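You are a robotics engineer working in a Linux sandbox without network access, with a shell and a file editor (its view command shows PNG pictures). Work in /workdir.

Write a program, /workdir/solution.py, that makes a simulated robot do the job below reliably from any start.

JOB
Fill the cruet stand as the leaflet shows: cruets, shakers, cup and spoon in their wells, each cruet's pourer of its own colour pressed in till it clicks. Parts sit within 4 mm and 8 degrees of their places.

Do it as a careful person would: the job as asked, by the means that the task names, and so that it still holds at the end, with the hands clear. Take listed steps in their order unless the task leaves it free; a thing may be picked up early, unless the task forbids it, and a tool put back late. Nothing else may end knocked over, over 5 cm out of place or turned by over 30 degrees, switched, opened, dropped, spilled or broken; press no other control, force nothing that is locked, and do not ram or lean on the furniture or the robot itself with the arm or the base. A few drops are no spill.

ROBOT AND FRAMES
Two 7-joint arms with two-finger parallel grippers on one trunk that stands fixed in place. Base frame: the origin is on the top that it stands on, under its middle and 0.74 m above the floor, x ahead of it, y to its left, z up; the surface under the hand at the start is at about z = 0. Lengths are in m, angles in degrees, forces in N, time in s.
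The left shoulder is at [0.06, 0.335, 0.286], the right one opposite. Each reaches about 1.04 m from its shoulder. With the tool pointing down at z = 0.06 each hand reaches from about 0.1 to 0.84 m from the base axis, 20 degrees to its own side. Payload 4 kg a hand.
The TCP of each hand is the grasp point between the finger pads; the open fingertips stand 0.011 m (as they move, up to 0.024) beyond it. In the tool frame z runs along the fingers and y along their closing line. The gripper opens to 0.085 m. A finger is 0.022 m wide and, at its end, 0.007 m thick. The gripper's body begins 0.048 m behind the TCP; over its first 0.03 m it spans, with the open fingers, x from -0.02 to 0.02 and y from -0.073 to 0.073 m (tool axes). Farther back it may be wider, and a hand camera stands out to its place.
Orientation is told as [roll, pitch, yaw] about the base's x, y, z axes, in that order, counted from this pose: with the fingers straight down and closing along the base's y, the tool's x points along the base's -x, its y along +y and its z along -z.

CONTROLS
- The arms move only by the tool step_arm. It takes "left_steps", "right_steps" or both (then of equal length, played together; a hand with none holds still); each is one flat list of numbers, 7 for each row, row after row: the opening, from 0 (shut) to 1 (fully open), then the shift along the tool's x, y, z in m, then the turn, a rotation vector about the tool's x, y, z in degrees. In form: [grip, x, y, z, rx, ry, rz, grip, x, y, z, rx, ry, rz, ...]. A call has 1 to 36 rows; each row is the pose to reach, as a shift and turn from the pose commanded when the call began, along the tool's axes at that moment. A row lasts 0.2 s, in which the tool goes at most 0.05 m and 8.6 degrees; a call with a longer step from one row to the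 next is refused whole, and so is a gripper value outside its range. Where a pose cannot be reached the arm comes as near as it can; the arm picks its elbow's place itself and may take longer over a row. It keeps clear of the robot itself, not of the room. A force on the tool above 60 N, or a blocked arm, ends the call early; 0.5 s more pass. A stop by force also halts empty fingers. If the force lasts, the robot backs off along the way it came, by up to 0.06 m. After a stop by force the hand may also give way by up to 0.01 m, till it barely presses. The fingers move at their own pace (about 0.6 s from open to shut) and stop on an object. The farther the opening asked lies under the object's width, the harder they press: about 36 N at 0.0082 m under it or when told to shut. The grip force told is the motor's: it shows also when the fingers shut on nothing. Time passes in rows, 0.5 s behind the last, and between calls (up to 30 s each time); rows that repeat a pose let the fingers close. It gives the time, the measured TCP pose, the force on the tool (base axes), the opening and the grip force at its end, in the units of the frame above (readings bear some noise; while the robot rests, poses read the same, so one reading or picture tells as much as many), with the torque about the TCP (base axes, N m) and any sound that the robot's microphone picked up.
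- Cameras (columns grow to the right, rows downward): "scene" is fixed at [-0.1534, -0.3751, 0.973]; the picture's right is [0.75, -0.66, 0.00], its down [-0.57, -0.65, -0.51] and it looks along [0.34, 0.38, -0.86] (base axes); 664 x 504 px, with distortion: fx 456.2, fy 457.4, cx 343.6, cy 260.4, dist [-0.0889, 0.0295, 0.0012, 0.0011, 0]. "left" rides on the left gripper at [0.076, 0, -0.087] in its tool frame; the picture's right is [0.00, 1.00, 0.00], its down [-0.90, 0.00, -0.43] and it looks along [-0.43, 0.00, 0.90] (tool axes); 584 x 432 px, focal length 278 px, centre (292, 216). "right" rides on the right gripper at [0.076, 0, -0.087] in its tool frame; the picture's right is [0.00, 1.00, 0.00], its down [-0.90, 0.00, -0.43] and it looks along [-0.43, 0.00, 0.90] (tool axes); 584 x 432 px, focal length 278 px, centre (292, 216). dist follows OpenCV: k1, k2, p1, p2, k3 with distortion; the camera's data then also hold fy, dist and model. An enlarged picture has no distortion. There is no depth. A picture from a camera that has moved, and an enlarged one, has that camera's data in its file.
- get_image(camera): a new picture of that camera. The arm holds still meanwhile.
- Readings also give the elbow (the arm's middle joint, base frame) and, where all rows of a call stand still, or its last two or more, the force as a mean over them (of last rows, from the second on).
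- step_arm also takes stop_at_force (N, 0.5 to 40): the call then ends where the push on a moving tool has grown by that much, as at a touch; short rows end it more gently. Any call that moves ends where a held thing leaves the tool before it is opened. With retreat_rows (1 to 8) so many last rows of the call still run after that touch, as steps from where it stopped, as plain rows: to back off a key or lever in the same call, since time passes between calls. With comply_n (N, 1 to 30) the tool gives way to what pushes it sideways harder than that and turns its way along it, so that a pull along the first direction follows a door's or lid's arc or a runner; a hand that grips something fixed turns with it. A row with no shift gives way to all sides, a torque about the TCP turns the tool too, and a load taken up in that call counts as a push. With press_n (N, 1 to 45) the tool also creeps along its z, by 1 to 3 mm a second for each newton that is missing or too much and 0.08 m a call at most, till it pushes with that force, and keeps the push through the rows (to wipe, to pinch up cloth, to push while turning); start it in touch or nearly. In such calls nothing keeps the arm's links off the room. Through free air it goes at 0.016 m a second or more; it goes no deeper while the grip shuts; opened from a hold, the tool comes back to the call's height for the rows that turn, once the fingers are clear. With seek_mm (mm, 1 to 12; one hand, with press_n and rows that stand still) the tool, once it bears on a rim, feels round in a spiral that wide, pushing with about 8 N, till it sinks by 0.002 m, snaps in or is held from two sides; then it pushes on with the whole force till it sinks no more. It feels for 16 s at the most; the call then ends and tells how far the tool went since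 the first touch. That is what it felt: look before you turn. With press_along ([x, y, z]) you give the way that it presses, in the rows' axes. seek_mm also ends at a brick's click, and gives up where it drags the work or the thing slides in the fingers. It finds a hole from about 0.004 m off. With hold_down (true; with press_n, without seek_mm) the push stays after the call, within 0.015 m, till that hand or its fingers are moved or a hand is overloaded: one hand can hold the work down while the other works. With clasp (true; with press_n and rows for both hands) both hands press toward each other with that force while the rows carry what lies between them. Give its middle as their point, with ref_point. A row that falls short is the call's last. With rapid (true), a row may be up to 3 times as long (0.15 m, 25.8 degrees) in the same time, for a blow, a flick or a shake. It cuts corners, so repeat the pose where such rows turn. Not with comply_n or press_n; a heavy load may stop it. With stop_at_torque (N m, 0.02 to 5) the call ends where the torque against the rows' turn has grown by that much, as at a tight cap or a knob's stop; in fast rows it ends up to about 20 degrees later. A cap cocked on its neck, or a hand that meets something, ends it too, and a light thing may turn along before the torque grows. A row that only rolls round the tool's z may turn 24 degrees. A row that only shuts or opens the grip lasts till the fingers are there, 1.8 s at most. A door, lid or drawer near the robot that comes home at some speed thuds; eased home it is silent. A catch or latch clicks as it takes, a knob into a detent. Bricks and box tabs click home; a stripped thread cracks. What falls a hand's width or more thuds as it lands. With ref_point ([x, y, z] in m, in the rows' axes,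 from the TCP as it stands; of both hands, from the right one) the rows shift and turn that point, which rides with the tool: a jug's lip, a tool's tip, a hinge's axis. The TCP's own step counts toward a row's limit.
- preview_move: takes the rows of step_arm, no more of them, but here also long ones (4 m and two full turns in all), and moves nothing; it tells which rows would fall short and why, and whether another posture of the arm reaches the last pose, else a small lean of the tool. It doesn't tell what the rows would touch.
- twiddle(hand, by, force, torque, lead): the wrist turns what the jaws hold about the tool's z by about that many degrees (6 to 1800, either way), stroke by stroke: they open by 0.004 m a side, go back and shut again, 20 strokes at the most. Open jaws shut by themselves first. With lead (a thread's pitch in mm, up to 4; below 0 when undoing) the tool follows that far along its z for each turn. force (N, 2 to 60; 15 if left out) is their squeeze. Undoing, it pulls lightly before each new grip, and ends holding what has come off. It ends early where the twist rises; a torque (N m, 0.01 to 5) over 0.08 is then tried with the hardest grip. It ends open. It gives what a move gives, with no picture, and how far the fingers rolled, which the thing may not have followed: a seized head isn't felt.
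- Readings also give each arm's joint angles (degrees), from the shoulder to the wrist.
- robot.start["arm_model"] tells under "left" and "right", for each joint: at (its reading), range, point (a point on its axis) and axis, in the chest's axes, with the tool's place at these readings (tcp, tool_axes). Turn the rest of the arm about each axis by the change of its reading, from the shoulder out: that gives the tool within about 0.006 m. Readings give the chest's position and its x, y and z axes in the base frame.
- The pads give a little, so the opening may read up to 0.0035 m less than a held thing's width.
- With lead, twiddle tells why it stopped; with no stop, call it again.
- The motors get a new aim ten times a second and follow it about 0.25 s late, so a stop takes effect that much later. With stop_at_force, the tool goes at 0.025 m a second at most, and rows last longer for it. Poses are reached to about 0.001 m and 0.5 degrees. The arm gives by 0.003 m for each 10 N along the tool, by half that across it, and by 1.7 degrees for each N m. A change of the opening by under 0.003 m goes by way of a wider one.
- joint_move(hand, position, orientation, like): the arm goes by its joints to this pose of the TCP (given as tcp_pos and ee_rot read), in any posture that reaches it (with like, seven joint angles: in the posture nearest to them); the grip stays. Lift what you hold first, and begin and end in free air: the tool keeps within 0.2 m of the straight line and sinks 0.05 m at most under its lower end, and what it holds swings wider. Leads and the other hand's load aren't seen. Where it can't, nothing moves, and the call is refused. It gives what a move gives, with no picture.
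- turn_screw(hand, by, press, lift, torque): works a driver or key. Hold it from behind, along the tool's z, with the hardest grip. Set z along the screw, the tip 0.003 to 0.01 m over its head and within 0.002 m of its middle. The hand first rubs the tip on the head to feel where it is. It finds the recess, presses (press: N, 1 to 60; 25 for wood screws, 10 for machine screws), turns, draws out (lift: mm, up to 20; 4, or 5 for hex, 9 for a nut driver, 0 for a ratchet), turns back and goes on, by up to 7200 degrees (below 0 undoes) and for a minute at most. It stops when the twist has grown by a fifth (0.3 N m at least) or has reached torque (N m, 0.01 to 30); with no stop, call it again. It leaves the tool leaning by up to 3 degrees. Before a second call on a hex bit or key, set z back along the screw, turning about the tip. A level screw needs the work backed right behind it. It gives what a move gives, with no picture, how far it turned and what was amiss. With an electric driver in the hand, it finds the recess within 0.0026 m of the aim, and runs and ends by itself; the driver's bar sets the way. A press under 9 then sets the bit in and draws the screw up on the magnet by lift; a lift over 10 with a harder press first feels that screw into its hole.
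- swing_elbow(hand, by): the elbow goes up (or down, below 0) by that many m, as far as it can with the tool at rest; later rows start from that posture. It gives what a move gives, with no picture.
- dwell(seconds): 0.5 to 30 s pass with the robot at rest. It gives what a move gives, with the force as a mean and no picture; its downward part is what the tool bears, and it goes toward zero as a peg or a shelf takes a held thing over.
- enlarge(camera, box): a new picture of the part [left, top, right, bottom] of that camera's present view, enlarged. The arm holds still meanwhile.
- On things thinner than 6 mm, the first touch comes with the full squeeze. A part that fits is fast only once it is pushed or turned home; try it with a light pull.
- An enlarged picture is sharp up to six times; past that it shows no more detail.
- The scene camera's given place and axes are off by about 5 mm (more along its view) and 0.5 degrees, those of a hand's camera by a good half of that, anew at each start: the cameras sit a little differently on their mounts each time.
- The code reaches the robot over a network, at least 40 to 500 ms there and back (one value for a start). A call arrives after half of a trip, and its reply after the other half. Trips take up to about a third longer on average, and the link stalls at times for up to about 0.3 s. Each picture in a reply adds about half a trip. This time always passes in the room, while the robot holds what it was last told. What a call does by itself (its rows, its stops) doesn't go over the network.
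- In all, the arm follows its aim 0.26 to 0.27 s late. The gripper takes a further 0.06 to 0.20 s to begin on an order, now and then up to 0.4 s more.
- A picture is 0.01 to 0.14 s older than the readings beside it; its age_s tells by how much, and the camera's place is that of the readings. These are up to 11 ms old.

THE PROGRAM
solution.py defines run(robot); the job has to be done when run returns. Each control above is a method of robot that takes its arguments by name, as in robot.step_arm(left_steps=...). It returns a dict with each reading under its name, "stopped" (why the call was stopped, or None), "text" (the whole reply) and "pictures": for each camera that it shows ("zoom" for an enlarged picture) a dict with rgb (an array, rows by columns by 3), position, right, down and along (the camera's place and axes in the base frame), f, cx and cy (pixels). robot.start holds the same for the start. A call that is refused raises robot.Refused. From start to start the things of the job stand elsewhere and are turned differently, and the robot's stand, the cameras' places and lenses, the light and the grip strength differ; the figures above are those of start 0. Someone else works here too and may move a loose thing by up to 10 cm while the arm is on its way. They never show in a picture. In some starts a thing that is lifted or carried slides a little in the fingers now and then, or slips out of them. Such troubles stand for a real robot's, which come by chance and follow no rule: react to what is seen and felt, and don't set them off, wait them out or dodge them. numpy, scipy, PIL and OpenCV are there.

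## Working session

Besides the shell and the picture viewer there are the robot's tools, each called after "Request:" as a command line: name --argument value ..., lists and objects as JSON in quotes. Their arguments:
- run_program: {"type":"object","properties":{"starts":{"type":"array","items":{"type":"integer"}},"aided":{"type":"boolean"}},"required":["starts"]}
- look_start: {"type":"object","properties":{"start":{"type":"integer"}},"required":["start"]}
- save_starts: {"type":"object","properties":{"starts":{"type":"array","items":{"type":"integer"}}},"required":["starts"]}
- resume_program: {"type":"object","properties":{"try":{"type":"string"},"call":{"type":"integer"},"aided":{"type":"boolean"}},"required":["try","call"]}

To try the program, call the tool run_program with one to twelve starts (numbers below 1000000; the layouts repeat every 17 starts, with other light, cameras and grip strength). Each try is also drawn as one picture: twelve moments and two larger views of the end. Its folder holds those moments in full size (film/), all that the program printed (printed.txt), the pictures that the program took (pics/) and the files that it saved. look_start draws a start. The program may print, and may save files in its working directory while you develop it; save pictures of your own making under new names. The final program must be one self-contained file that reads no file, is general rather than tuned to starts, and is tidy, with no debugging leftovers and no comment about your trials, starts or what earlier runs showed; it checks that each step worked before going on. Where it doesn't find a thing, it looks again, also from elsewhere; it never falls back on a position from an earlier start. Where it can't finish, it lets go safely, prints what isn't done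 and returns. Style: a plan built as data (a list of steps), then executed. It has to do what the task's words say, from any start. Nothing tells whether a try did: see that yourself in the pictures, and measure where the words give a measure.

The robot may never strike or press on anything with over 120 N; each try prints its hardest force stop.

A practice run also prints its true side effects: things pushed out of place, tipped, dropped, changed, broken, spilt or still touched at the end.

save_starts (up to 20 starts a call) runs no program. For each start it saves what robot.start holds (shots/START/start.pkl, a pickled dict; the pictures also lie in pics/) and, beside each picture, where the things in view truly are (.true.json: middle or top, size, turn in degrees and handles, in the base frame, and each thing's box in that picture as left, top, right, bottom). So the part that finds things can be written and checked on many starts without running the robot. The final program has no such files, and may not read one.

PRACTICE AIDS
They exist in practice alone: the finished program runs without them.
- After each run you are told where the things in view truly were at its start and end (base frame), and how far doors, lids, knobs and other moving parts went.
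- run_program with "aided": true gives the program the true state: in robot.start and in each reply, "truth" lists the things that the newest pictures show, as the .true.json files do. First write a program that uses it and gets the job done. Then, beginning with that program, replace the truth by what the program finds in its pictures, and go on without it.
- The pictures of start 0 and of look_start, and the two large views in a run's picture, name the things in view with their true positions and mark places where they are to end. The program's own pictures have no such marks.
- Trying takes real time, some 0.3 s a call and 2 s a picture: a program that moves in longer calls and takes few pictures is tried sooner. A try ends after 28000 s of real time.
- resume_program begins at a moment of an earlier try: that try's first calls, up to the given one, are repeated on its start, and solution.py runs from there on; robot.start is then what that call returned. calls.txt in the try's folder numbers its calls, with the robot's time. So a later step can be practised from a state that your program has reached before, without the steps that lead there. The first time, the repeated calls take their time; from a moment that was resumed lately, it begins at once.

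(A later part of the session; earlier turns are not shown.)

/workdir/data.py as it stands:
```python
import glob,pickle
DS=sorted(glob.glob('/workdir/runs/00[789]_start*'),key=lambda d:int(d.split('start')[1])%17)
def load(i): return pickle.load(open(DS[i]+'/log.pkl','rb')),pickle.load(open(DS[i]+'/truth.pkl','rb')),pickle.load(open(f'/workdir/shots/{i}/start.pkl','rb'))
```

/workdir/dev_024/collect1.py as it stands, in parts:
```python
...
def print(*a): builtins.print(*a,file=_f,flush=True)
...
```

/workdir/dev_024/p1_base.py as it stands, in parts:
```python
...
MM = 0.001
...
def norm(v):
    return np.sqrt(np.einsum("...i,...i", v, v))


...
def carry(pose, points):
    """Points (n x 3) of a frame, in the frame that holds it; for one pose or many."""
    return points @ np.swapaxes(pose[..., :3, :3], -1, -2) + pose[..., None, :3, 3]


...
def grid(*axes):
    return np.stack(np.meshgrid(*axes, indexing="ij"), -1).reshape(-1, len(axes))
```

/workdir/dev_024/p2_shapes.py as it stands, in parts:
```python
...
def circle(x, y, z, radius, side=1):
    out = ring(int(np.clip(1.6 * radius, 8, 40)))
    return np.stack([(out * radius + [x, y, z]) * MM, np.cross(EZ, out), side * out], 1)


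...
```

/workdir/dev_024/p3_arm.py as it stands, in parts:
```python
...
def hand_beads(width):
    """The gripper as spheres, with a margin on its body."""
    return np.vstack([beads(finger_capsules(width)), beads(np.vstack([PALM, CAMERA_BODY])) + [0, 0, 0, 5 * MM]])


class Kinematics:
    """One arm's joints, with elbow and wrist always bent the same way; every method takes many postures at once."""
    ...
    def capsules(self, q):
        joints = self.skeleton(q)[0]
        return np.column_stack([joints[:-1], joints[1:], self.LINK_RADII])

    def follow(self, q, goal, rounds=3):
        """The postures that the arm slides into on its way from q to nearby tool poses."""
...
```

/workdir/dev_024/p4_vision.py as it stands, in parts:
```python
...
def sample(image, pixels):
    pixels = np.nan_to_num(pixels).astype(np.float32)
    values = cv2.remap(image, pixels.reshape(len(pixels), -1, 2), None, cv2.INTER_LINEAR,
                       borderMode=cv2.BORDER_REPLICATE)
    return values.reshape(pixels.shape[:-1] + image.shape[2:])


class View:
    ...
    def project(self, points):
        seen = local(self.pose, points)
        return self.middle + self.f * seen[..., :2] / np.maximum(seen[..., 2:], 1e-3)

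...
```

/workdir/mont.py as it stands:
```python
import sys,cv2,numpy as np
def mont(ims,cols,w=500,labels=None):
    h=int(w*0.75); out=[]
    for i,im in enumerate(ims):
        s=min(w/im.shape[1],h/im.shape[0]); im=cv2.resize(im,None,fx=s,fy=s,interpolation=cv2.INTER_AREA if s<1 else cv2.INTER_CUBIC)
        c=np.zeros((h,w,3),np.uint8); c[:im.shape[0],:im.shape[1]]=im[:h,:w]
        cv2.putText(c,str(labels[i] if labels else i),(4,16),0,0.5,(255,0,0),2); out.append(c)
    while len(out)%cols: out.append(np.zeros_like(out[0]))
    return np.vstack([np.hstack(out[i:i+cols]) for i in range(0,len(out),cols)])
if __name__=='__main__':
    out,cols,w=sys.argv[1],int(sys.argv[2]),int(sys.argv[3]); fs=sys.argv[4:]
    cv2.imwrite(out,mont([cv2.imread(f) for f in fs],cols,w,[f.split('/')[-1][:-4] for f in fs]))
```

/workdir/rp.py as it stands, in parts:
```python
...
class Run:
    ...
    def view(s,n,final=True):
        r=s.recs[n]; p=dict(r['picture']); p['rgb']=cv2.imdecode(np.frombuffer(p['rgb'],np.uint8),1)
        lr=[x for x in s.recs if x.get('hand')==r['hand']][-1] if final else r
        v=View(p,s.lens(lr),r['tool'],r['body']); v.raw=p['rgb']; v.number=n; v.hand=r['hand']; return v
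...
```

View /workdir/tmp/m.png

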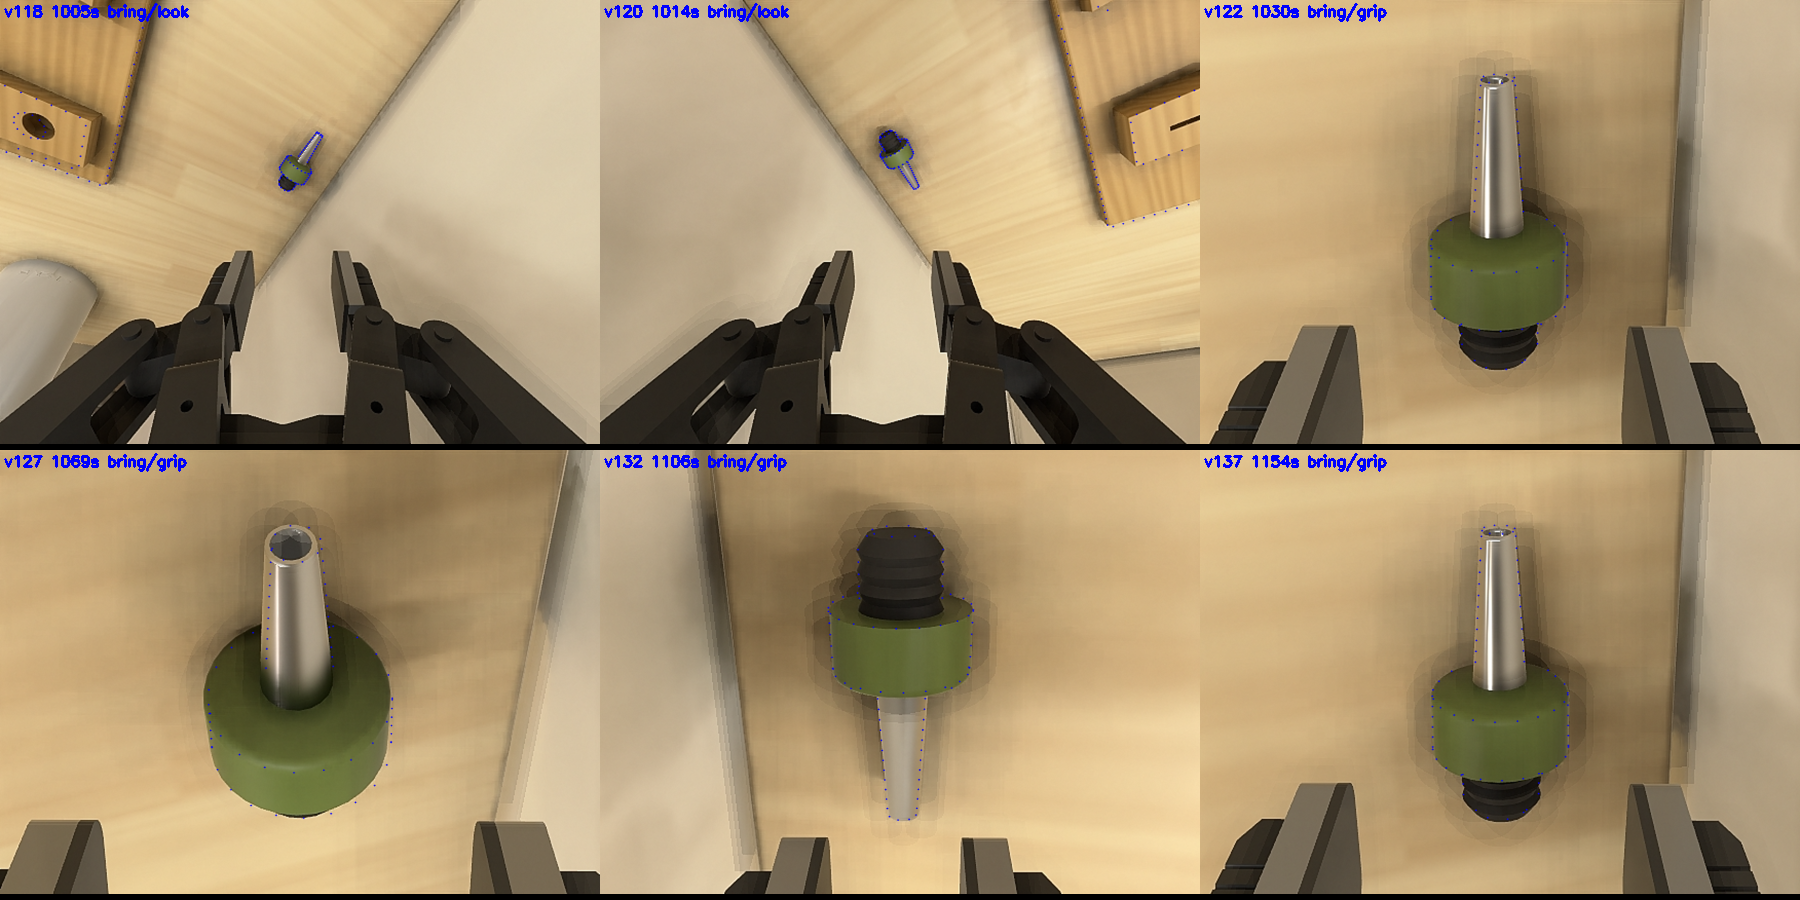

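```bash
cd /workdir && python - <<'E'
from rp import *
np.set_printoptions(precision=1,suppress=True)
R=Run('024_start72')
print(R.recs[122]['bounds']*1e3)
for n,p,w in ((122,[329.8,-494.6,35.1],38.5),(127,[361.2,-489.1,62.7],38.5),(132,[350,-495.8,34.4],20.1),(137,[330.5,-494.5,33.9],38.7)):
    t=R.recs[n]['tool'].copy(); t[:3,3]=np.array(p)*MM
    s=hand_beads(w*MM); P=carry(t,s[:,:3]); y=P[:,1]-s[:,3]; i=y.argmin()
    K=Kinematics(R.S,'right'); q=K.follow(np.array(R.recs[n]['readings']['right_joint angles']),t,5); c=K.capsules(q)
    print(n,'hand min y %.1f'%(y[i]*1e3),'bead',s[i]*1e3,'min z %.1f'%((P[:,2]-s[:,3]).min()*1e3),'arm min y',(np.minimum(c[:,1],c[:,4])-c[:,6])*1e3)
E
grep -n -A32 "^def table_ends" dev/p5_find.py
```

```text
[[   0.  -554. ]
 [ 718.9  649. ]]
122 hand min y -543.5 bead [  0.   58.7 -72.7  11. ] min z 6.5 arm min y [-382.  -386.  -464.9 -499.4]
127 hand min y -542.5 bead [  0.   58.7 -72.7  11. ] min z 33.4 arm min y [-382.  -386.  -478.5 -503.7]
132 hand min y -545.0 bead [  0.  -57.4 -66.6  11. ] min z 6.9 arm min y [-382.  -442.9 -466.2 -500.6]
137 hand min y -543.4 bead [  0.   58.7 -72.7  11. ] min z 5.3 arm min y [-382.  -435.4 -464.9 -499.3]
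148:def table_ends(views):
149-    """The y of the wall on the right and of the table's left end: the two long edges that run ahead."""
150-    ys = np.arange(-0.95, 0.95, 0.003)
151-    points = grid(np.arange(0.1, 0.62, 0.01), ys, [0]).reshape(-1, len(ys), 3)
152-    total, count = 0, 0.5
153-    for view in views:
154-        seen, features = (sample(image, view.project(points)) for image in (view.open, view.features))
155-        seen = seen[:, 4:] * seen[:, :-4]
156-        total, count = total + seen * norm(features[:, 4:] - features[:, :-4]), count + seen
157-    strength, ys = np.percentile(total / count, 30, axis=0), ys[2:-2]
158-    return ys[np.argmax(strength * (ys < -0.35))], ys[np.argmax(strength * (ys > 0.35))]
159-
160-
161-def clearance(points, things, most=0.09):
162-    """Distance from points to the table and to the things on it."""
163-    gaps = np.minimum(points[..., 2], most)
164-    low, high = points.reshape(-1, 3).min(0, initial=9) - most, points.reshape(-1, 3).max(0, initial=-9) + most
165-    for thing in things:
166-        if (thing.low < high).all() and (thing.high > low).all():
167-            near = ((points > thing.low - most) & (points < thing.high + most)).all(-1)
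168-            gaps[near] = np.minimum(gaps[near], thing.distance(points[near]))
169-    return gaps
170-
171-
172-def ground(places, things):
173-    """The height of the table's or the furniture's top at these places."""
174-    furniture = [thing for thing in things if isinstance(thing.shape, Blocks)]
175-    column = (places * [1, 1, 0])[..., None, :] + EZ * np.arange(1, STAND_TOP, 2)[:, None] * MM
176-    return np.sum(clearance(column, furniture, MM) < 0, -1) * 2 * MM
177-
178-
179-def unrest(thing, others):
180-    """How far the thing is sunk into others, or could still drop or tip."""
```

```bash
cd /workdir && cat rp.py | head -60; python - <<'E'
from rp import *
R=Run('024_start72')
ims=[]
for n in (118,120,122,4,5,6):
    v=R.view(n); im=np.ascontiguousarray(np.clip(v.rgb,0,255).astype(np.uint8)) if v.rgb.max()>2 else np.ascontiguousarray((v.rgb*255).astype(np.uint8))
    s=900/im.shape[1]; im=cv2.resize(im,None,fx=s,fy=s,interpolation=cv2.INTER_CUBIC)
    for y,c in ((-0.534,(255,0,0)),(-0.544,(0,160,0)),(-0.554,(0,0,255))):
        for p in v.project(grid(np.arange(0.0,0.75,0.012),[y],[0])):
            if np.isfinite(p).all() and abs(p).max()<3000: cv2.circle(im,tuple(int(x) for x in (p+0.5)*s),1,c,-1)
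    ims.append(im[:660])
cv2.imwrite('tmp/m.png',np.vstack([np.hstack(ims[:2]),np.hstack([ims[2],ims[3]])])[...,::-1])
E
```

```text
"""replay helper: R=Run('015_start0'); R.view(n); R.job(n)"""
from dv import *
class Run:
    def __init__(s,name):
        s.dir='/workdir/runs/'+name; s.recs=[]; f=open(s.dir+'/views.pkl','rb')
        while True:
            try: s.recs.append(pickle.load(f))
            except Exception: break
        s.layout=int(name.split('start')[1].split('_')[0])%17; s.lenses={}; s.S=pickle.load(open(f'/workdir/shots/{s.layout}/start.pkl','rb'))
    def lens(s,r):
        key=(r['hand'],r['mount'].tobytes(),r['balance'] and r['balance'][1])
        if key not in s.lenses:
            l=Lens(s.S['pictures'][r['hand']],np.eye(4)); l.mount,l.stretch=r['mount'],r['stretch']
            if r['balance']: l.balance(*r['balance'])
            s.lenses[key]=l
        return s.lenses[key]
    def view(s,n,final=True):
        r=s.recs[n]; p=dict(r['picture']); p['rgb']=cv2.imdecode(np.frombuffer(p['rgb'],np.uint8),1)
        lr=[x for x in s.recs if x.get('hand')==r['hand']][-1] if final else r
        v=View(p,s.lens(lr),r['tool'],r['body']); v.raw=p['rgb']; v.number=n; v.hand=r['hand']; return v
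    def job(s,n):
        r=s.recs[n]; j=Job(Fake(s.S)); j.arms[0].readings.update(r['readings']); j.room.bounds=r['bounds'].copy(); j.room.unseen_height=0
        al={t.name:t for t in j.furniture}|j.parts
        j.things.update({k:al[k].at(p) for k,p in r['things'].items()}); j.seated=set(r['seated'])
        for a in j.arms:
            ls=[x for x in s.recs if x.get('hand')==a.hand]
            if ls: a.lens=s.lens(ls[-1])
            if a.hand in r['loads']: a.load=al[r['loads'][a.hand][0]].at(r['loads'][a.hand][1])
        return j
    def show(s,ns,z=1.0,cols=3,w=600,out='/workdir/tmp/m.png',extra=lambda n:[],mask=False,marks=True):
        ims=[]
        for n in ns:
            j=s.job(min(n+1,len(s.recs)-1)) ; j0=s.job(n); v=s.view(n)
            th=list(j0.things.values())+[a.held for a in j0.arms if a.load is not None]
            ims.append(draw(v,(th if marks else [])+extra(n),2,mask,others=th))
        cv2.imwrite(out,mont(ims,cols,w,['v%d %.0fs %s'%(n,s.recs[n]['clock'],'/'.join(s.recs[n]['stack'][-2:])) for n in ns]))
if __name__=='__main__':
    Run(sys.argv[1]).show([int(a) for a in sys.argv[2:] if a!='-'],cols=3 if len(sys.argv)>4 else 2,marks='-' not in sys.argv)
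```

View /workdir/tmp/m.png

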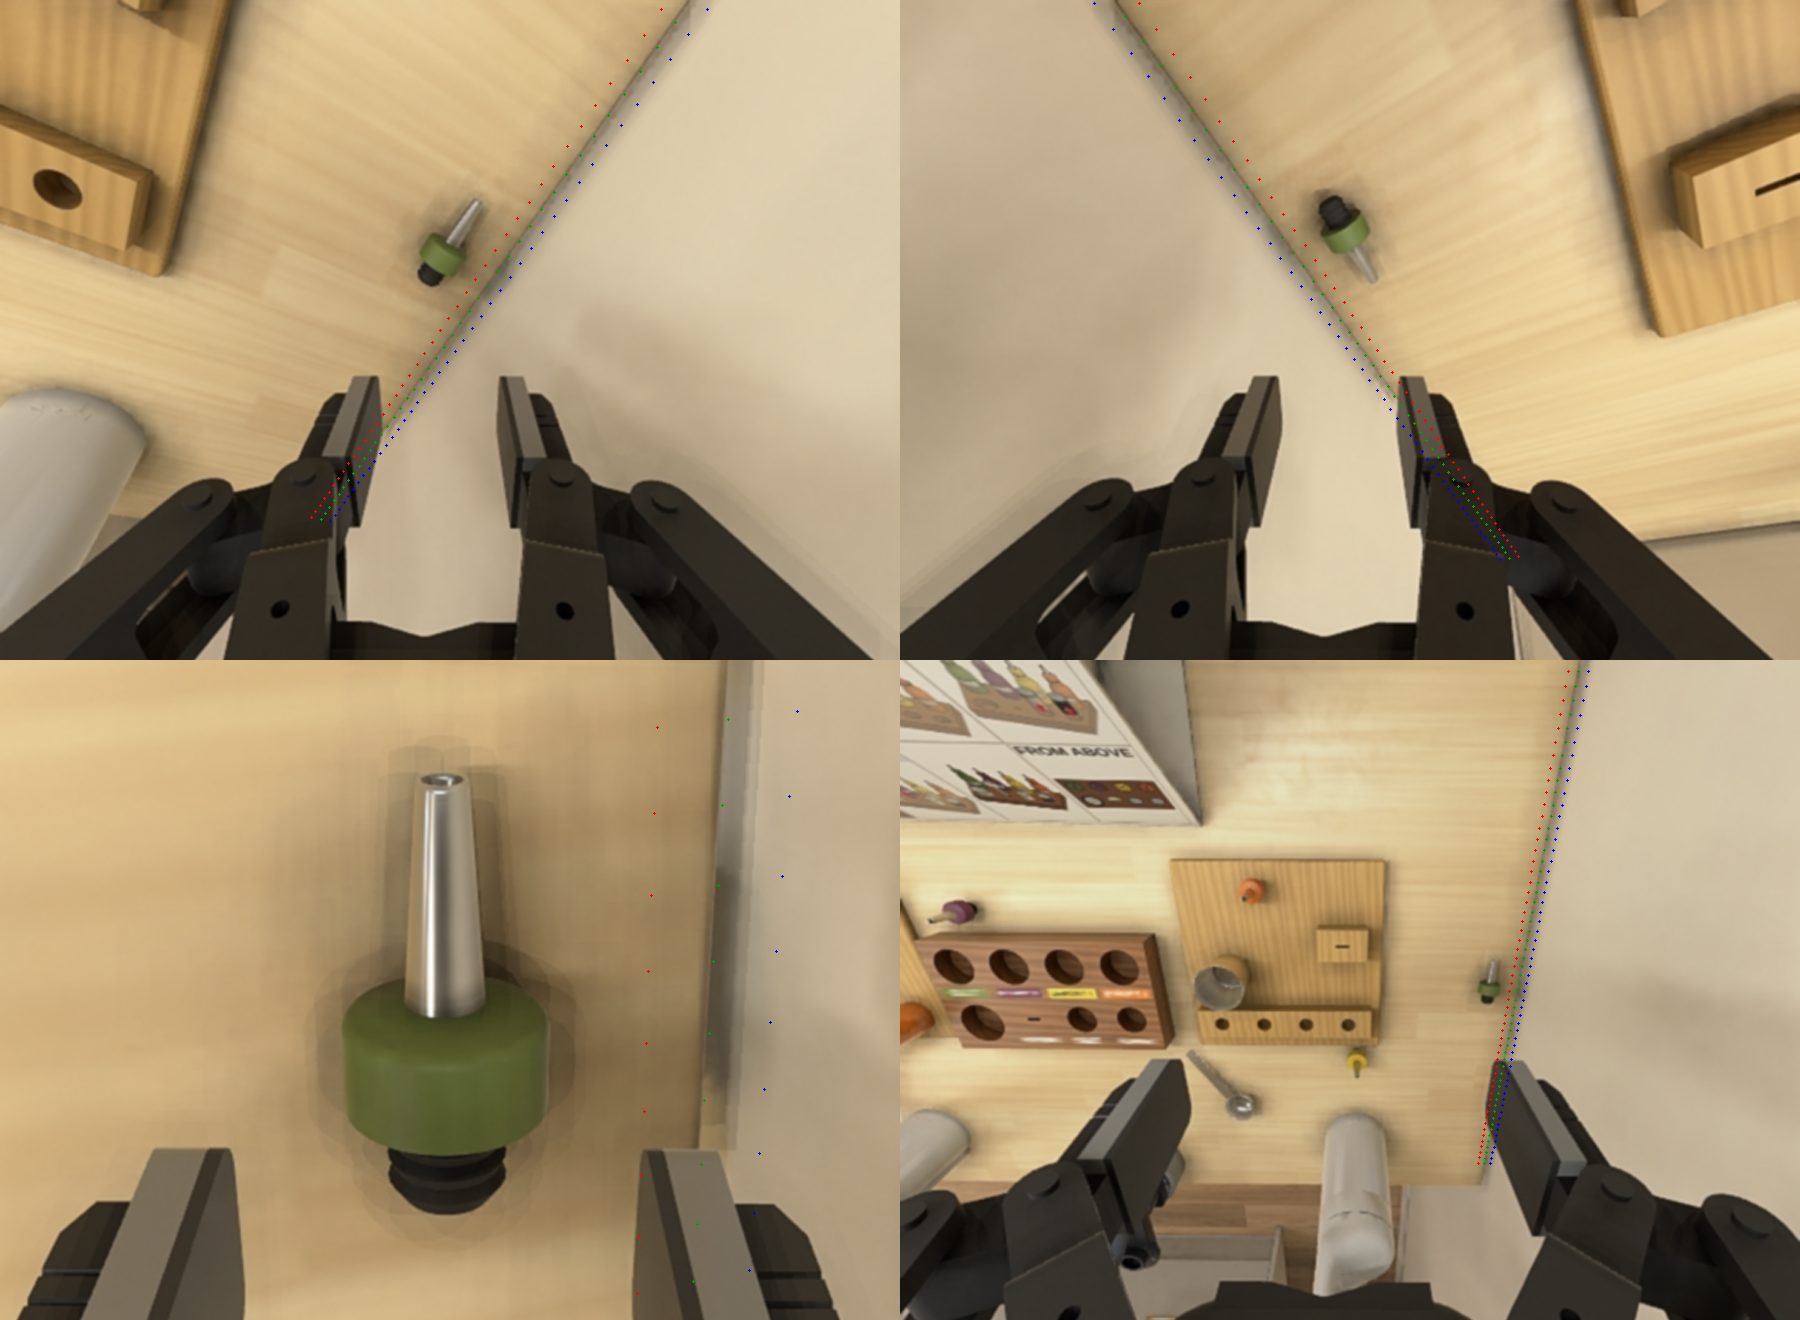

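```bash
cd /workdir && cat > t54.py <<'E'
from rp import *
def ends2(views,step,span,near=None):
    ys = np.arange(-0.95, 0.95, step)
    points = grid(np.arange(0.1, 0.62, 0.01), ys, [0]).reshape(-1, len(ys), 3)
    total, count = 0, 0.5
    for view in views:
        seen, features = (sample(image, view.project(points)) for image in (view.open, view.features))
        seen = seen[:, span:] * seen[:, :-span]
        total, count = total + seen * norm(features[:, span:] - features[:, :-span]), count + seen
    strength, ys = np.percentile(total / count, 30, axis=0), ys[span//2:-span//2]
    return ys[np.argmax(strength * (ys < -0.35))], ys[np.argmax(strength * (ys > 0.35))]
for run in sys.argv[1:]:
    R=Run(run); V=[R.view(n) for n in range(14)]
    print('%2d'%R.layout,run,np.round(R.recs[20]['bounds'][:,1]*1e3),*[np.round(np.array(ends2(V,*a))*1e3) for a in ((0.003,4),(0.002,2),(0.001,4))])
E
cat tmp/r2.sh; bash tmp/r2.sh t54.py $(cd runs; ls -d 021_* 024_*) | sort -n; sed -n '/^class View/,/^def /p' dev/p4_vision.py | head -75
```

```text
#!/bin/bash
# r2.sh script.py runs... : on two cores
export OMP_NUM_THREADS=1 OPENBLAS_NUM_THREADS=1
s=$1; shift; a=(); b=(); i=0; for r in "$@"; do if ((i++%2)); then b+=($r); else a+=($r); fi; done
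(timeout 550 python -u $s "${a[@]}" > tmp/o1.txt 2>&1 & timeout 550 python -u $s "${b[@]}" > tmp/o2.txt 2>&1; wait); cat tmp/o1.txt tmp/o2.txt | sort | cut -c1-${W:-200}
 0 021_start51 [-554.  652.] [-539.  658.] [-540.  660.] [-541.  660.]
 0 024_start68 [-563.  658.] [-554.  658.] [-542.  662.] [-541.  661.]
 1 021_start52 [-707.  502.] [-692.  508.] [-692.  510.] [-692.  510.]
 1 024_start69 [-707.  508.] [-692.  508.] [-692.  510.] [-693.  510.]
 2 021_start53 [-455.  772.] [-455.  769.] [-442.  766.] [-441.  766.]
 2 024_start70 [-446.  754.] [-455.  757.] [-442.  760.] [-442.  761.]
 3 021_start54 [-605.  610.] [-605.  607.] [-592.  610.] [-591.  610.]
 3 024_start71 [-608.  607.] [-605.  607.] [-592.  610.] [-592.  610.]
 4 021_start55 [-554.  655.] [-554.  658.] [-542.  662.] [-542.  661.]
 4 024_start72 [-554.  649.] [-554.  658.] [-542.  660.] [-542.  661.]
 5 021_start56 [-554.  655.] [-554.  658.] [-542.  662.] [-541.  662.]
 5 024_start73 [-554.  655.] [-554.  658.] [-542.  660.] [-542.  660.]
 6 021_start57 [-557.  673.] [-554.  658.] [-542.  660.] [-542.  660.]
 6 024_start74 [-557.  655.] [-539.  658.] [-542.  660.] [-542.  660.]
 7 021_start58 [-653.  568.] [-653.  556.] [-642.  560.] [-642.  559.]
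 8 021_start59 [-761.  457.] [-740.  457.] [-742.  460.] [-742.  460.]
 9 021_start60 [-608.  604.] [-605.  607.] [-592.  610.] [-593.  610.]
10 021_start61 [-554.  655.] [-554.  658.] [-542.  660.] [-541.  659.]
11 021_start62 [-653.  559.] [-656.  559.] [-642.  560.] [-642.  560.]
12 024_start63 [-656.  559.] [-641.  556.] [-644.  560.] [-644.  560.]
13 024_start64 [-647.  571.] [-641.  556.] [-642.  560.] [-643.  559.]
14 024_start65 [-506.  715.] [-503.  706.] [-492.  710.] [-492.  710.]
15 024_start66 [-443.  763.] [-455.  757.] [-454.  760.] [-454.  760.]
16 024_start67 [-659.  556.] [-638.  556.] [-642.  560.] [-641.  560.]
class View:
    """One picture of a hand camera, with the robot's own body masked out."""
    CONTRAST = np.array([[0.2, 0.3, 0.1], [1.0, -1.0, 0.0], [0.0, 0.8, -0.8]], np.float32)
    AROUND = unit([p for p in grid(*[(-1, 0, 1)] * 3) if p.any()])

    def __init__(self, picture, lens, tool, body):
        self.lens, self.tool, self.focal = lens, tool, picture["f"]
        self.middle = np.array([picture["cx"], picture["cy"]]) - 0.5
        self.rgb = cv2.GaussianBlur(np.asarray(picture["rgb"], np.float32), (0, 0), 0.8)
        self.features = self.rgb @ self.CONTRAST.T * np.float32(150 / np.percentile(self.rgb[..., 1], 75))
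        self.body, self.cells = body, tone_cells(self.rgb)
        self.mask()

    def mask(self):
        """Note for each pixel how far the view is free of the robot."""
        pieces = [np.array(ends)[:, None] + self.AROUND * capsule[6] * 1.08 for capsule in self.body
                  for ends in itertools.pairwise(np.linspace(capsule[:3], capsule[3:6], 4))]
        depths = local(self.pose, np.mean(pieces, (1, 2)))[:, 2]
        self.range = np.full(self.rgb.shape[:2], 9, np.float32)
        for i in np.argsort(-depths):
            self.paint_over(self.range, pieces[i], depths[i])
        self.range = cv2.erode(np.pad(self.range[3:-3, 3:-3], 3), np.ones((5, 5), np.uint8))
        self.open = np.uint8(self.range == 9)

    def paint_over(self, mask, points, value=0):
        points = points[local(self.pose, points)[..., 2] > 0.02]
        if len(points) > 2:
            cv2.fillConvexPoly(mask, cv2.convexHull(np.rint(self.project(points)).astype(np.int32)), value)

    @property
    def pose(self):
        return self.tool @ self.lens.mount

    @property
    def f(self):
        return self.focal * self.lens.stretch

    def tone(self, name):
        return self.lens.palette[name][self.cells]

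    def cell_at(self, points):
        return tone_cells(sample(self.rgb, self.project(points)))

    def project(self, points):
        seen = local(self.pose, points)
        return self.middle + self.f * seen[..., :2] / np.maximum(seen[..., 2:], 1e-3)

    def sees(self, points, things=()):
        """Which points lie in the open part of the picture with none of the things before them."""
        if not len(points):
            return np.zeros(0, bool)
        free = sample(self.range, self.project(points)) > np.abs(local(self.pose, points)[:, 2])
        rays = unit(self.pose[:3, 3] - points)
        if things:
            offsets = np.array([thing.centre for thing in things])[:, None] - points
            reaches, tops = np.transpose([(thing.shape.reach, thing.high[2]) for thing in things])[..., None]
            middles = np.sum(offsets * rays, -1)
            halves = np.sqrt(np.maximum(reaches ** 2 - np.sum(offsets ** 2, -1) + middles ** 2, 0))
            tests = (halves > 0) & (middles + halves > 2 * MM) & ((points[:, 2] < tops) | (rays[:, 2] < 0))
            for thing, middle, half, test in zip(things, middles, halves, tests):
                if (test := test & free).any():
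                    near, far = np.maximum(middle - half, 1.5 * MM)[test, None], (middle + half)[test, None]
                    depths = near * (far / near) ** np.linspace(0, 1, 24)
                    probes = points[test, None] + depths[..., None] * rays[test, None]
                    free[test] = ~thing.shape.contains(local(thing.pose, probes)).any(1)
        return free

    def outline(self, thing, others=()):
        """The thing's edges that show here: places, pixels, outward directions and pixels per metre."""
        edges = moved(thing.pose, thing.shape.outline(local(thing.pose, self.pose[:3, 3])))
        edges = edges[self.sees(edges[:, 0], [thing, *others])]
        pixels = self.project(edges[:, 0])
        along, outward = (self.project(edges[:, 0] + 1e-4 * edges[:, i]) - pixels for i in (1, 2))
        normals = unit(along[:, ::-1] * [1, -1])
        normals *= np.where(np.sum(normals * outward, 1) < 0, -1, 1)[:, None]
```

```bash
cd /workdir && cat > t55.py <<'E'
from rp import *
def prof(views):
    ys = np.arange(-0.95, 0.95, 0.002)
    points = grid(np.arange(0.1, 0.62, 0.01), ys, [0]).reshape(-1, len(ys), 3)
    total, count = 0, 0.5
    for view in views:
        seen, features = (sample(image, view.project(points)) for image in (view.open, view.features))
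        seen = seen[:, 2:] * seen[:, :-2]
        total, count = total + seen * norm(features[:, 2:] - features[:, :-2]), count + seen
    return np.percentile(total / count, 30, axis=0), ys[1:-1]
for run in sys.argv[1:]:
    R=Run(run); s,ys=prof([R.view(n) for n in range(14)]); i=np.argmax(s*(ys<-0.35))
    s0,_=prof([R.view(n,False) for n in range(8)]); j=np.argmax(s0*(ys<-0.35)); k=np.argmax(s0*(ys>0.35))
    print('%2d'%R.layout,run[4:],'%.0f'%(ys[i]*1e3),np.round(s[i-8:i+11]/s[i]*9).astype(int),'raw %.0f %.0f'%(ys[j]*1e3,ys[k]*1e3))
E
bash tmp/r2.sh t55.py $(cd runs; ls -d 021_* 024_*) | sort -n; cat mock.py; grep -n -A22 "^def world" dv.py
```

```text
 0 start51 -540 [7 7 6 5 4 5 6 9 9 6 4 3 2 2 2 1 1 1 1] raw -540 656
 0 start68 -542 [6 7 8 7 5 5 6 7 9 8 6 4 3 2 2 2 2 2 1] raw -550 666
 1 start52 -692 [6 7 7 7 5 5 6 8 9 8 5 4 3 2 2 2 2 2 2] raw -692 512
 1 start69 -692 [7 7 7 6 5 5 7 9 9 7 5 4 3 2 2 2 2 2 2] raw -692 516
 2 start53 -442 [5 6 8 8 7 5 6 6 9 9 6 5 4 3 2 2 2 1 1] raw -440 764
 2 start70 -442 [6 7 8 8 7 5 6 6 9 8 6 5 4 3 2 2 2 1 1] raw -448 756
 3 start54 -592 [6 7 7 7 6 5 5 7 9 9 6 4 3 2 2 2 2 1 1] raw -594 612
 3 start71 -592 [7 8 7 6 5 5 6 8 9 7 5 4 3 2 2 2 2 1 1] raw -594 608
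 4 start55 -542 [6 7 7 6 5 4 5 7 9 8 6 4 3 2 2 2 2 1 1] raw -542 658
 4 start72 -542 [7 8 7 6 6 6 6 7 9 7 5 4 3 2 2 2 2 2 2] raw -544 650
 5 start56 -542 [7 7 7 6 6 6 5 7 9 9 6 4 3 2 2 2 2 1 1] raw -540 658
 5 start73 -542 [7 7 7 7 7 6 5 8 9 8 6 4 3 2 2 2 2 1 1] raw -556 658
 6 start57 -542 [7 7 7 7 6 5 6 8 9 8 6 4 3 2 2 2 2 2 2] raw -542 666
 6 start74 -542 [6 7 7 6 5 5 5 7 9 8 6 4 3 3 2 2 2 1 1] raw -544 658
 7 start58 -642 [6 7 7 7 6 5 5 7 9 8 6 4 3 2 2 2 2 1 2] raw -642 566
 8 start59 -742 [7 7 6 6 5 4 5 8 9 7 5 4 3 2 2 2 2 1 1] raw -748 466
 9 start60 -592 [7 8 7 6 6 5 6 8 9 7 5 3 3 2 2 2 2 2 2] raw -596 612
10 start61 -542 [6 8 7 6 5 5 6 7 9 9 6 4 3 2 2 2 1 1 1] raw -542 658
11 start62 -642 [7 7 7 6 5 4 6 8 9 7 5 4 3 2 2 2 2 2 2] raw -640 560
12 start63 -644 [4 6 7 6 5 4 5 7 9 8 6 4 3 2 2 2 1 1 1] raw -644 562
13 start64 -642 [6 7 7 6 5 4 5 8 9 7 5 3 2 2 2 1 1 1 1] raw -636 570
14 start65 -492 [6 7 7 8 7 5 6 7 9 8 5 4 3 2 2 2 2 1 1] raw -502 712
15 start66 -454 [1 1 1 1 3 5 7 9 9 8 7 7 6 7 9 8 6 5 3] raw -444 760
16 start67 -642 [6 7 8 7 6 5 5 7 9 9 7 5 4 3 2 2 2 2 2] raw -660 564
"""kinematic mock: runs the Job's logic with oracle perception.  python mock.py [-r] layouts..."""
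import dv,warnings; warnings.simplefilter('ignore')
from dv import *
class MView:
    def __init__(s,arm): s.pose=arm.tool@arm.lens.mount; s.f=278; s.lens=arm.lens
    def sees(s,p,t=()): return np.ones(len(p),bool)
class Mock:
    class Refused(Exception): pass
    def __init__(s,S): s.start=S; s.clock=0; s.job=None; s.calls=0
    def out(s,arm,q,w=None,stopped=None,heard=None):
        setq(arm,q); s.calls+=1
        if w is not None: arm.readings[arm.hand+'_width']=w
        return dict(stopped=stopped,heard=heard)
    def dwell(s,seconds): s.clock+=seconds+.5; return dict(stopped=None)
    def joint_move(s,hand,position,orientation,like):
        a=s.job.arms[HANDS.index(hand)]; s.clock+=np.abs(a.posture-like).max()/20+1.2
        tool=frame(position,Rotation.from_euler('xyz',orientation,degrees=True).as_matrix()@DOWN)
        return s.out(a,a.kinematics.follow(np.array(like),tool))
    def step_arm(s,left_steps=None,right_steps=None,stop_at_force=None,**k):
        a=s.job.arms[left_steps is None]; rows=np.reshape(left_steps or right_steps,(-1,7)); t0,q=a.tool,a.posture; stop=None
        for r in rows:
            t=t0@frame(r[1:4],from_vector(np.radians(r[4:]))); q=a.kinematics.follow(q,t); s.clock+=.2
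            if a.load is None and stop_at_force==2.5 and s.job.room.hand_gaps(t[None],hand_beads(a.width),s.job.room.without('spoon'))[0]<0: stop='touch'; break
            if a.load is not None and stop_at_force and s.floor is not None and (t@a.load.pose)[2,3]<s.floor and t[2,3]<t0[2,3]-1e-4: stop='touch'; break
        if a.kinematics.slack(q)<0: print('   LIMIT',a.hand,np.round(q))
        s.clock+=.8; return s.out(a,q,max(rows[-1,0]*FULL_OPENING,s.block[a.hand]),stop,'snap' if stop else None)
def mock(i,change=None,names=None,verbose=False):
    room,arms,parts=world(i); S=arms[0].robot.start; R=Mock(S); job=R.job=Job(R); R.block=dict(left=0,right=0); R.floor=None; notes=[]
    Arm.picture=lambda s,*a,**k: MView(s)
    dv.fit=lambda t,*a,**k:job.things.get(t.name,t); dv.support=lambda *a:0.5; dv.polish=lambda t,*a:(0.5,t); dv.labelled=lambda t,*a:(t,1); dv.in_fingers=lambda t,*a:t; dv.settle=dv.polish
    job.refresh=lambda *a:None
    def close_on(arm,part,grasp,dig=0): R.block[arm.hand]=grasp.width; R.floor=None; Job.close_on(job,arm,part,grasp,0 if st['adj'] else dig); R.floor=part.pose[2,3] if st['adj'] else None
    def lower(arm,goal,depth): R.floor=goal[2,3]; r=Job.lower(job,arm,goal,depth); R.floor=None; return r
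    rng=np.random.default_rng(i); st=dict(adj=0)
    def let_go(arm):
        n=arm.load.name; Job.let_go(job,arm); R.block[arm.hand]=0
        if n in job.contents() and not st['adj']:
            t=job.things[n]; seat=job.seat_of(n)[0]
            if n=='spoon': job.things[n]=t.at(seat@frame(0*EX,turn(EX,-4.8)))
            elif n in CRUETS and rng.random()<0.3: job.things[n]=t.at(t.pose@flat(0,0,rng.normal(0,15)))
    def adjust(part,hinge,spin,views):
        st['adj']=1; R.floor=None
        try:
            before=part.pose; Job.adjust(job,part,hinge,spin,views); notes.append('adj:%s%.0f'%(part.name[:3],apart(before,job.things[part.name].pose)[1]))
            if part.name in POURERS:
                c=job.things[POURERS[part.name]]; job.things[c.name]=c.at(job.things[part.name].pose@inverse(before)@c.pose)
        finally: st['adj']=0
    job.adjust=adjust
    def put(arm,rest,to_seat=True):
        n,g=arm.load.name,arm.grasp; r=Job.put(job,arm,rest,to_seat)
        if not r or n=='spoon': notes.append('%s%s:%s%.0f/%.0f'%(n[:3],'' if r else '>rest',arm.hand[0],angle(g.tool[:3,2],-EZ),g.width*1e3))
        return r
    def measure(arm):
        r=Job.measure_load(job,arm)
        if not r: notes.append('nowatch:'+arm.load.name[:3])
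        else:
            sight=unit(arm.held.centre-r[0].pose[:3,3]); W.append((np.degrees(np.arccos(abs(sight@arm.tool[:3,1]))),angle(sight,-EZ)))
        return r
    W=[]; job.close_on,job.lower,job.let_go,job.put,job.measure_load=close_on,lower,let_go,put,measure
    dv.print=lambda *a: (notes.append('!'+str(a[0])[:60]), verbose and print(int(R.clock),*a,notes[-4:])); t0=time.time()
    try:
        n=len(job.overview()) if not change else 8
        if n<8: notes.append('views%d'%n)
    except Mishap as e: notes.append('SURVEY '+str(e))
    job.things.update(room.things); job.room.bounds=room.bounds; job.room.unseen_height=0
    if change: change(job)
    for step,ns in PLAN[1:]:
        if names is None or step=='seat': getattr(job,step)([n for n in ns if names is None or n in names])
    if names is None: job.finish()
    W=np.array(W or [(0,0)])
    print(i,'sim%.0f cpu%.0f'%(R.clock,time.time()-t0),'watch %.0f/%.0f'%(np.median(W[:,0]),W[:,0].max()),'' if names is None or set(names)<=job.seated else 'FAIL',' '.join(list(dict.fromkeys(notes))[:14]).replace('!The cruet stand is filled.','OK'),flush=True)
    return job
if __name__=='__main__':
    for i in sys.argv[1:]:
        if i!='-v': mock(int(i),verbose='-v' in sys.argv)
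60:def world(i):
61-    L,T,S=load(i); furn,parts=all_things(); sp=pickle.load(open('/workdir/tmp/calib.pkl','rb'))[i][0]
62-    room=Room(); room.unseen_height=0
63-    for t in [furn[0].at(sp)]+[f.at(flat(*T[f.name]['centre'][:2],T[f.name]['yaw'])) for f in furn[1:]]+[p.at(POSES[i][p.name]) for p in parts]: room.things[t.name]=t
64-    wall=[-.554,-.704,-.452,-.602,-.554,-.554,-.554,-.656,-.755,-.605,-.554,-.653,-.653,-.656,-.503,-.455,-.653][i]
65-    room.bounds=np.array([[0,wall],[room.things['leaflet'].skin[:,0].max(),wall+1.21]])
66-    R=dict(S); arms=[Arm(Fake(S),h,R,room) for h in HANDS]; arms[0].partner,arms[1].partner=arms[1],arms[0]
67-    for a in arms: a.parked_body=a.body()
68-    for a,p in zip(arms,((0.40,0.40,0.56),(0.40,-0.32,0.56))):
69-        tool=frame(p,turn(EY,-25)@turn(EZ,180)@DOWN); a.parking=tool,a.posture_for([tool],[])[1]; a.parked_body=a.body(a.parking[1]); setq(a,a.parking[1])
70-    return room,arms,parts
71-def setq(a,q):
72-    t=a.kinematics.forward(q)[2]; a.readings[a.hand+'_joint angles']=q; a.readings[a.hand+'_tcp_pos']=t[:3,3]; a.readings[a.hand+'_ee_rot']=Rotation.from_matrix(t[:3,:3]@DOWN).as_euler('xyz',degrees=True)
```

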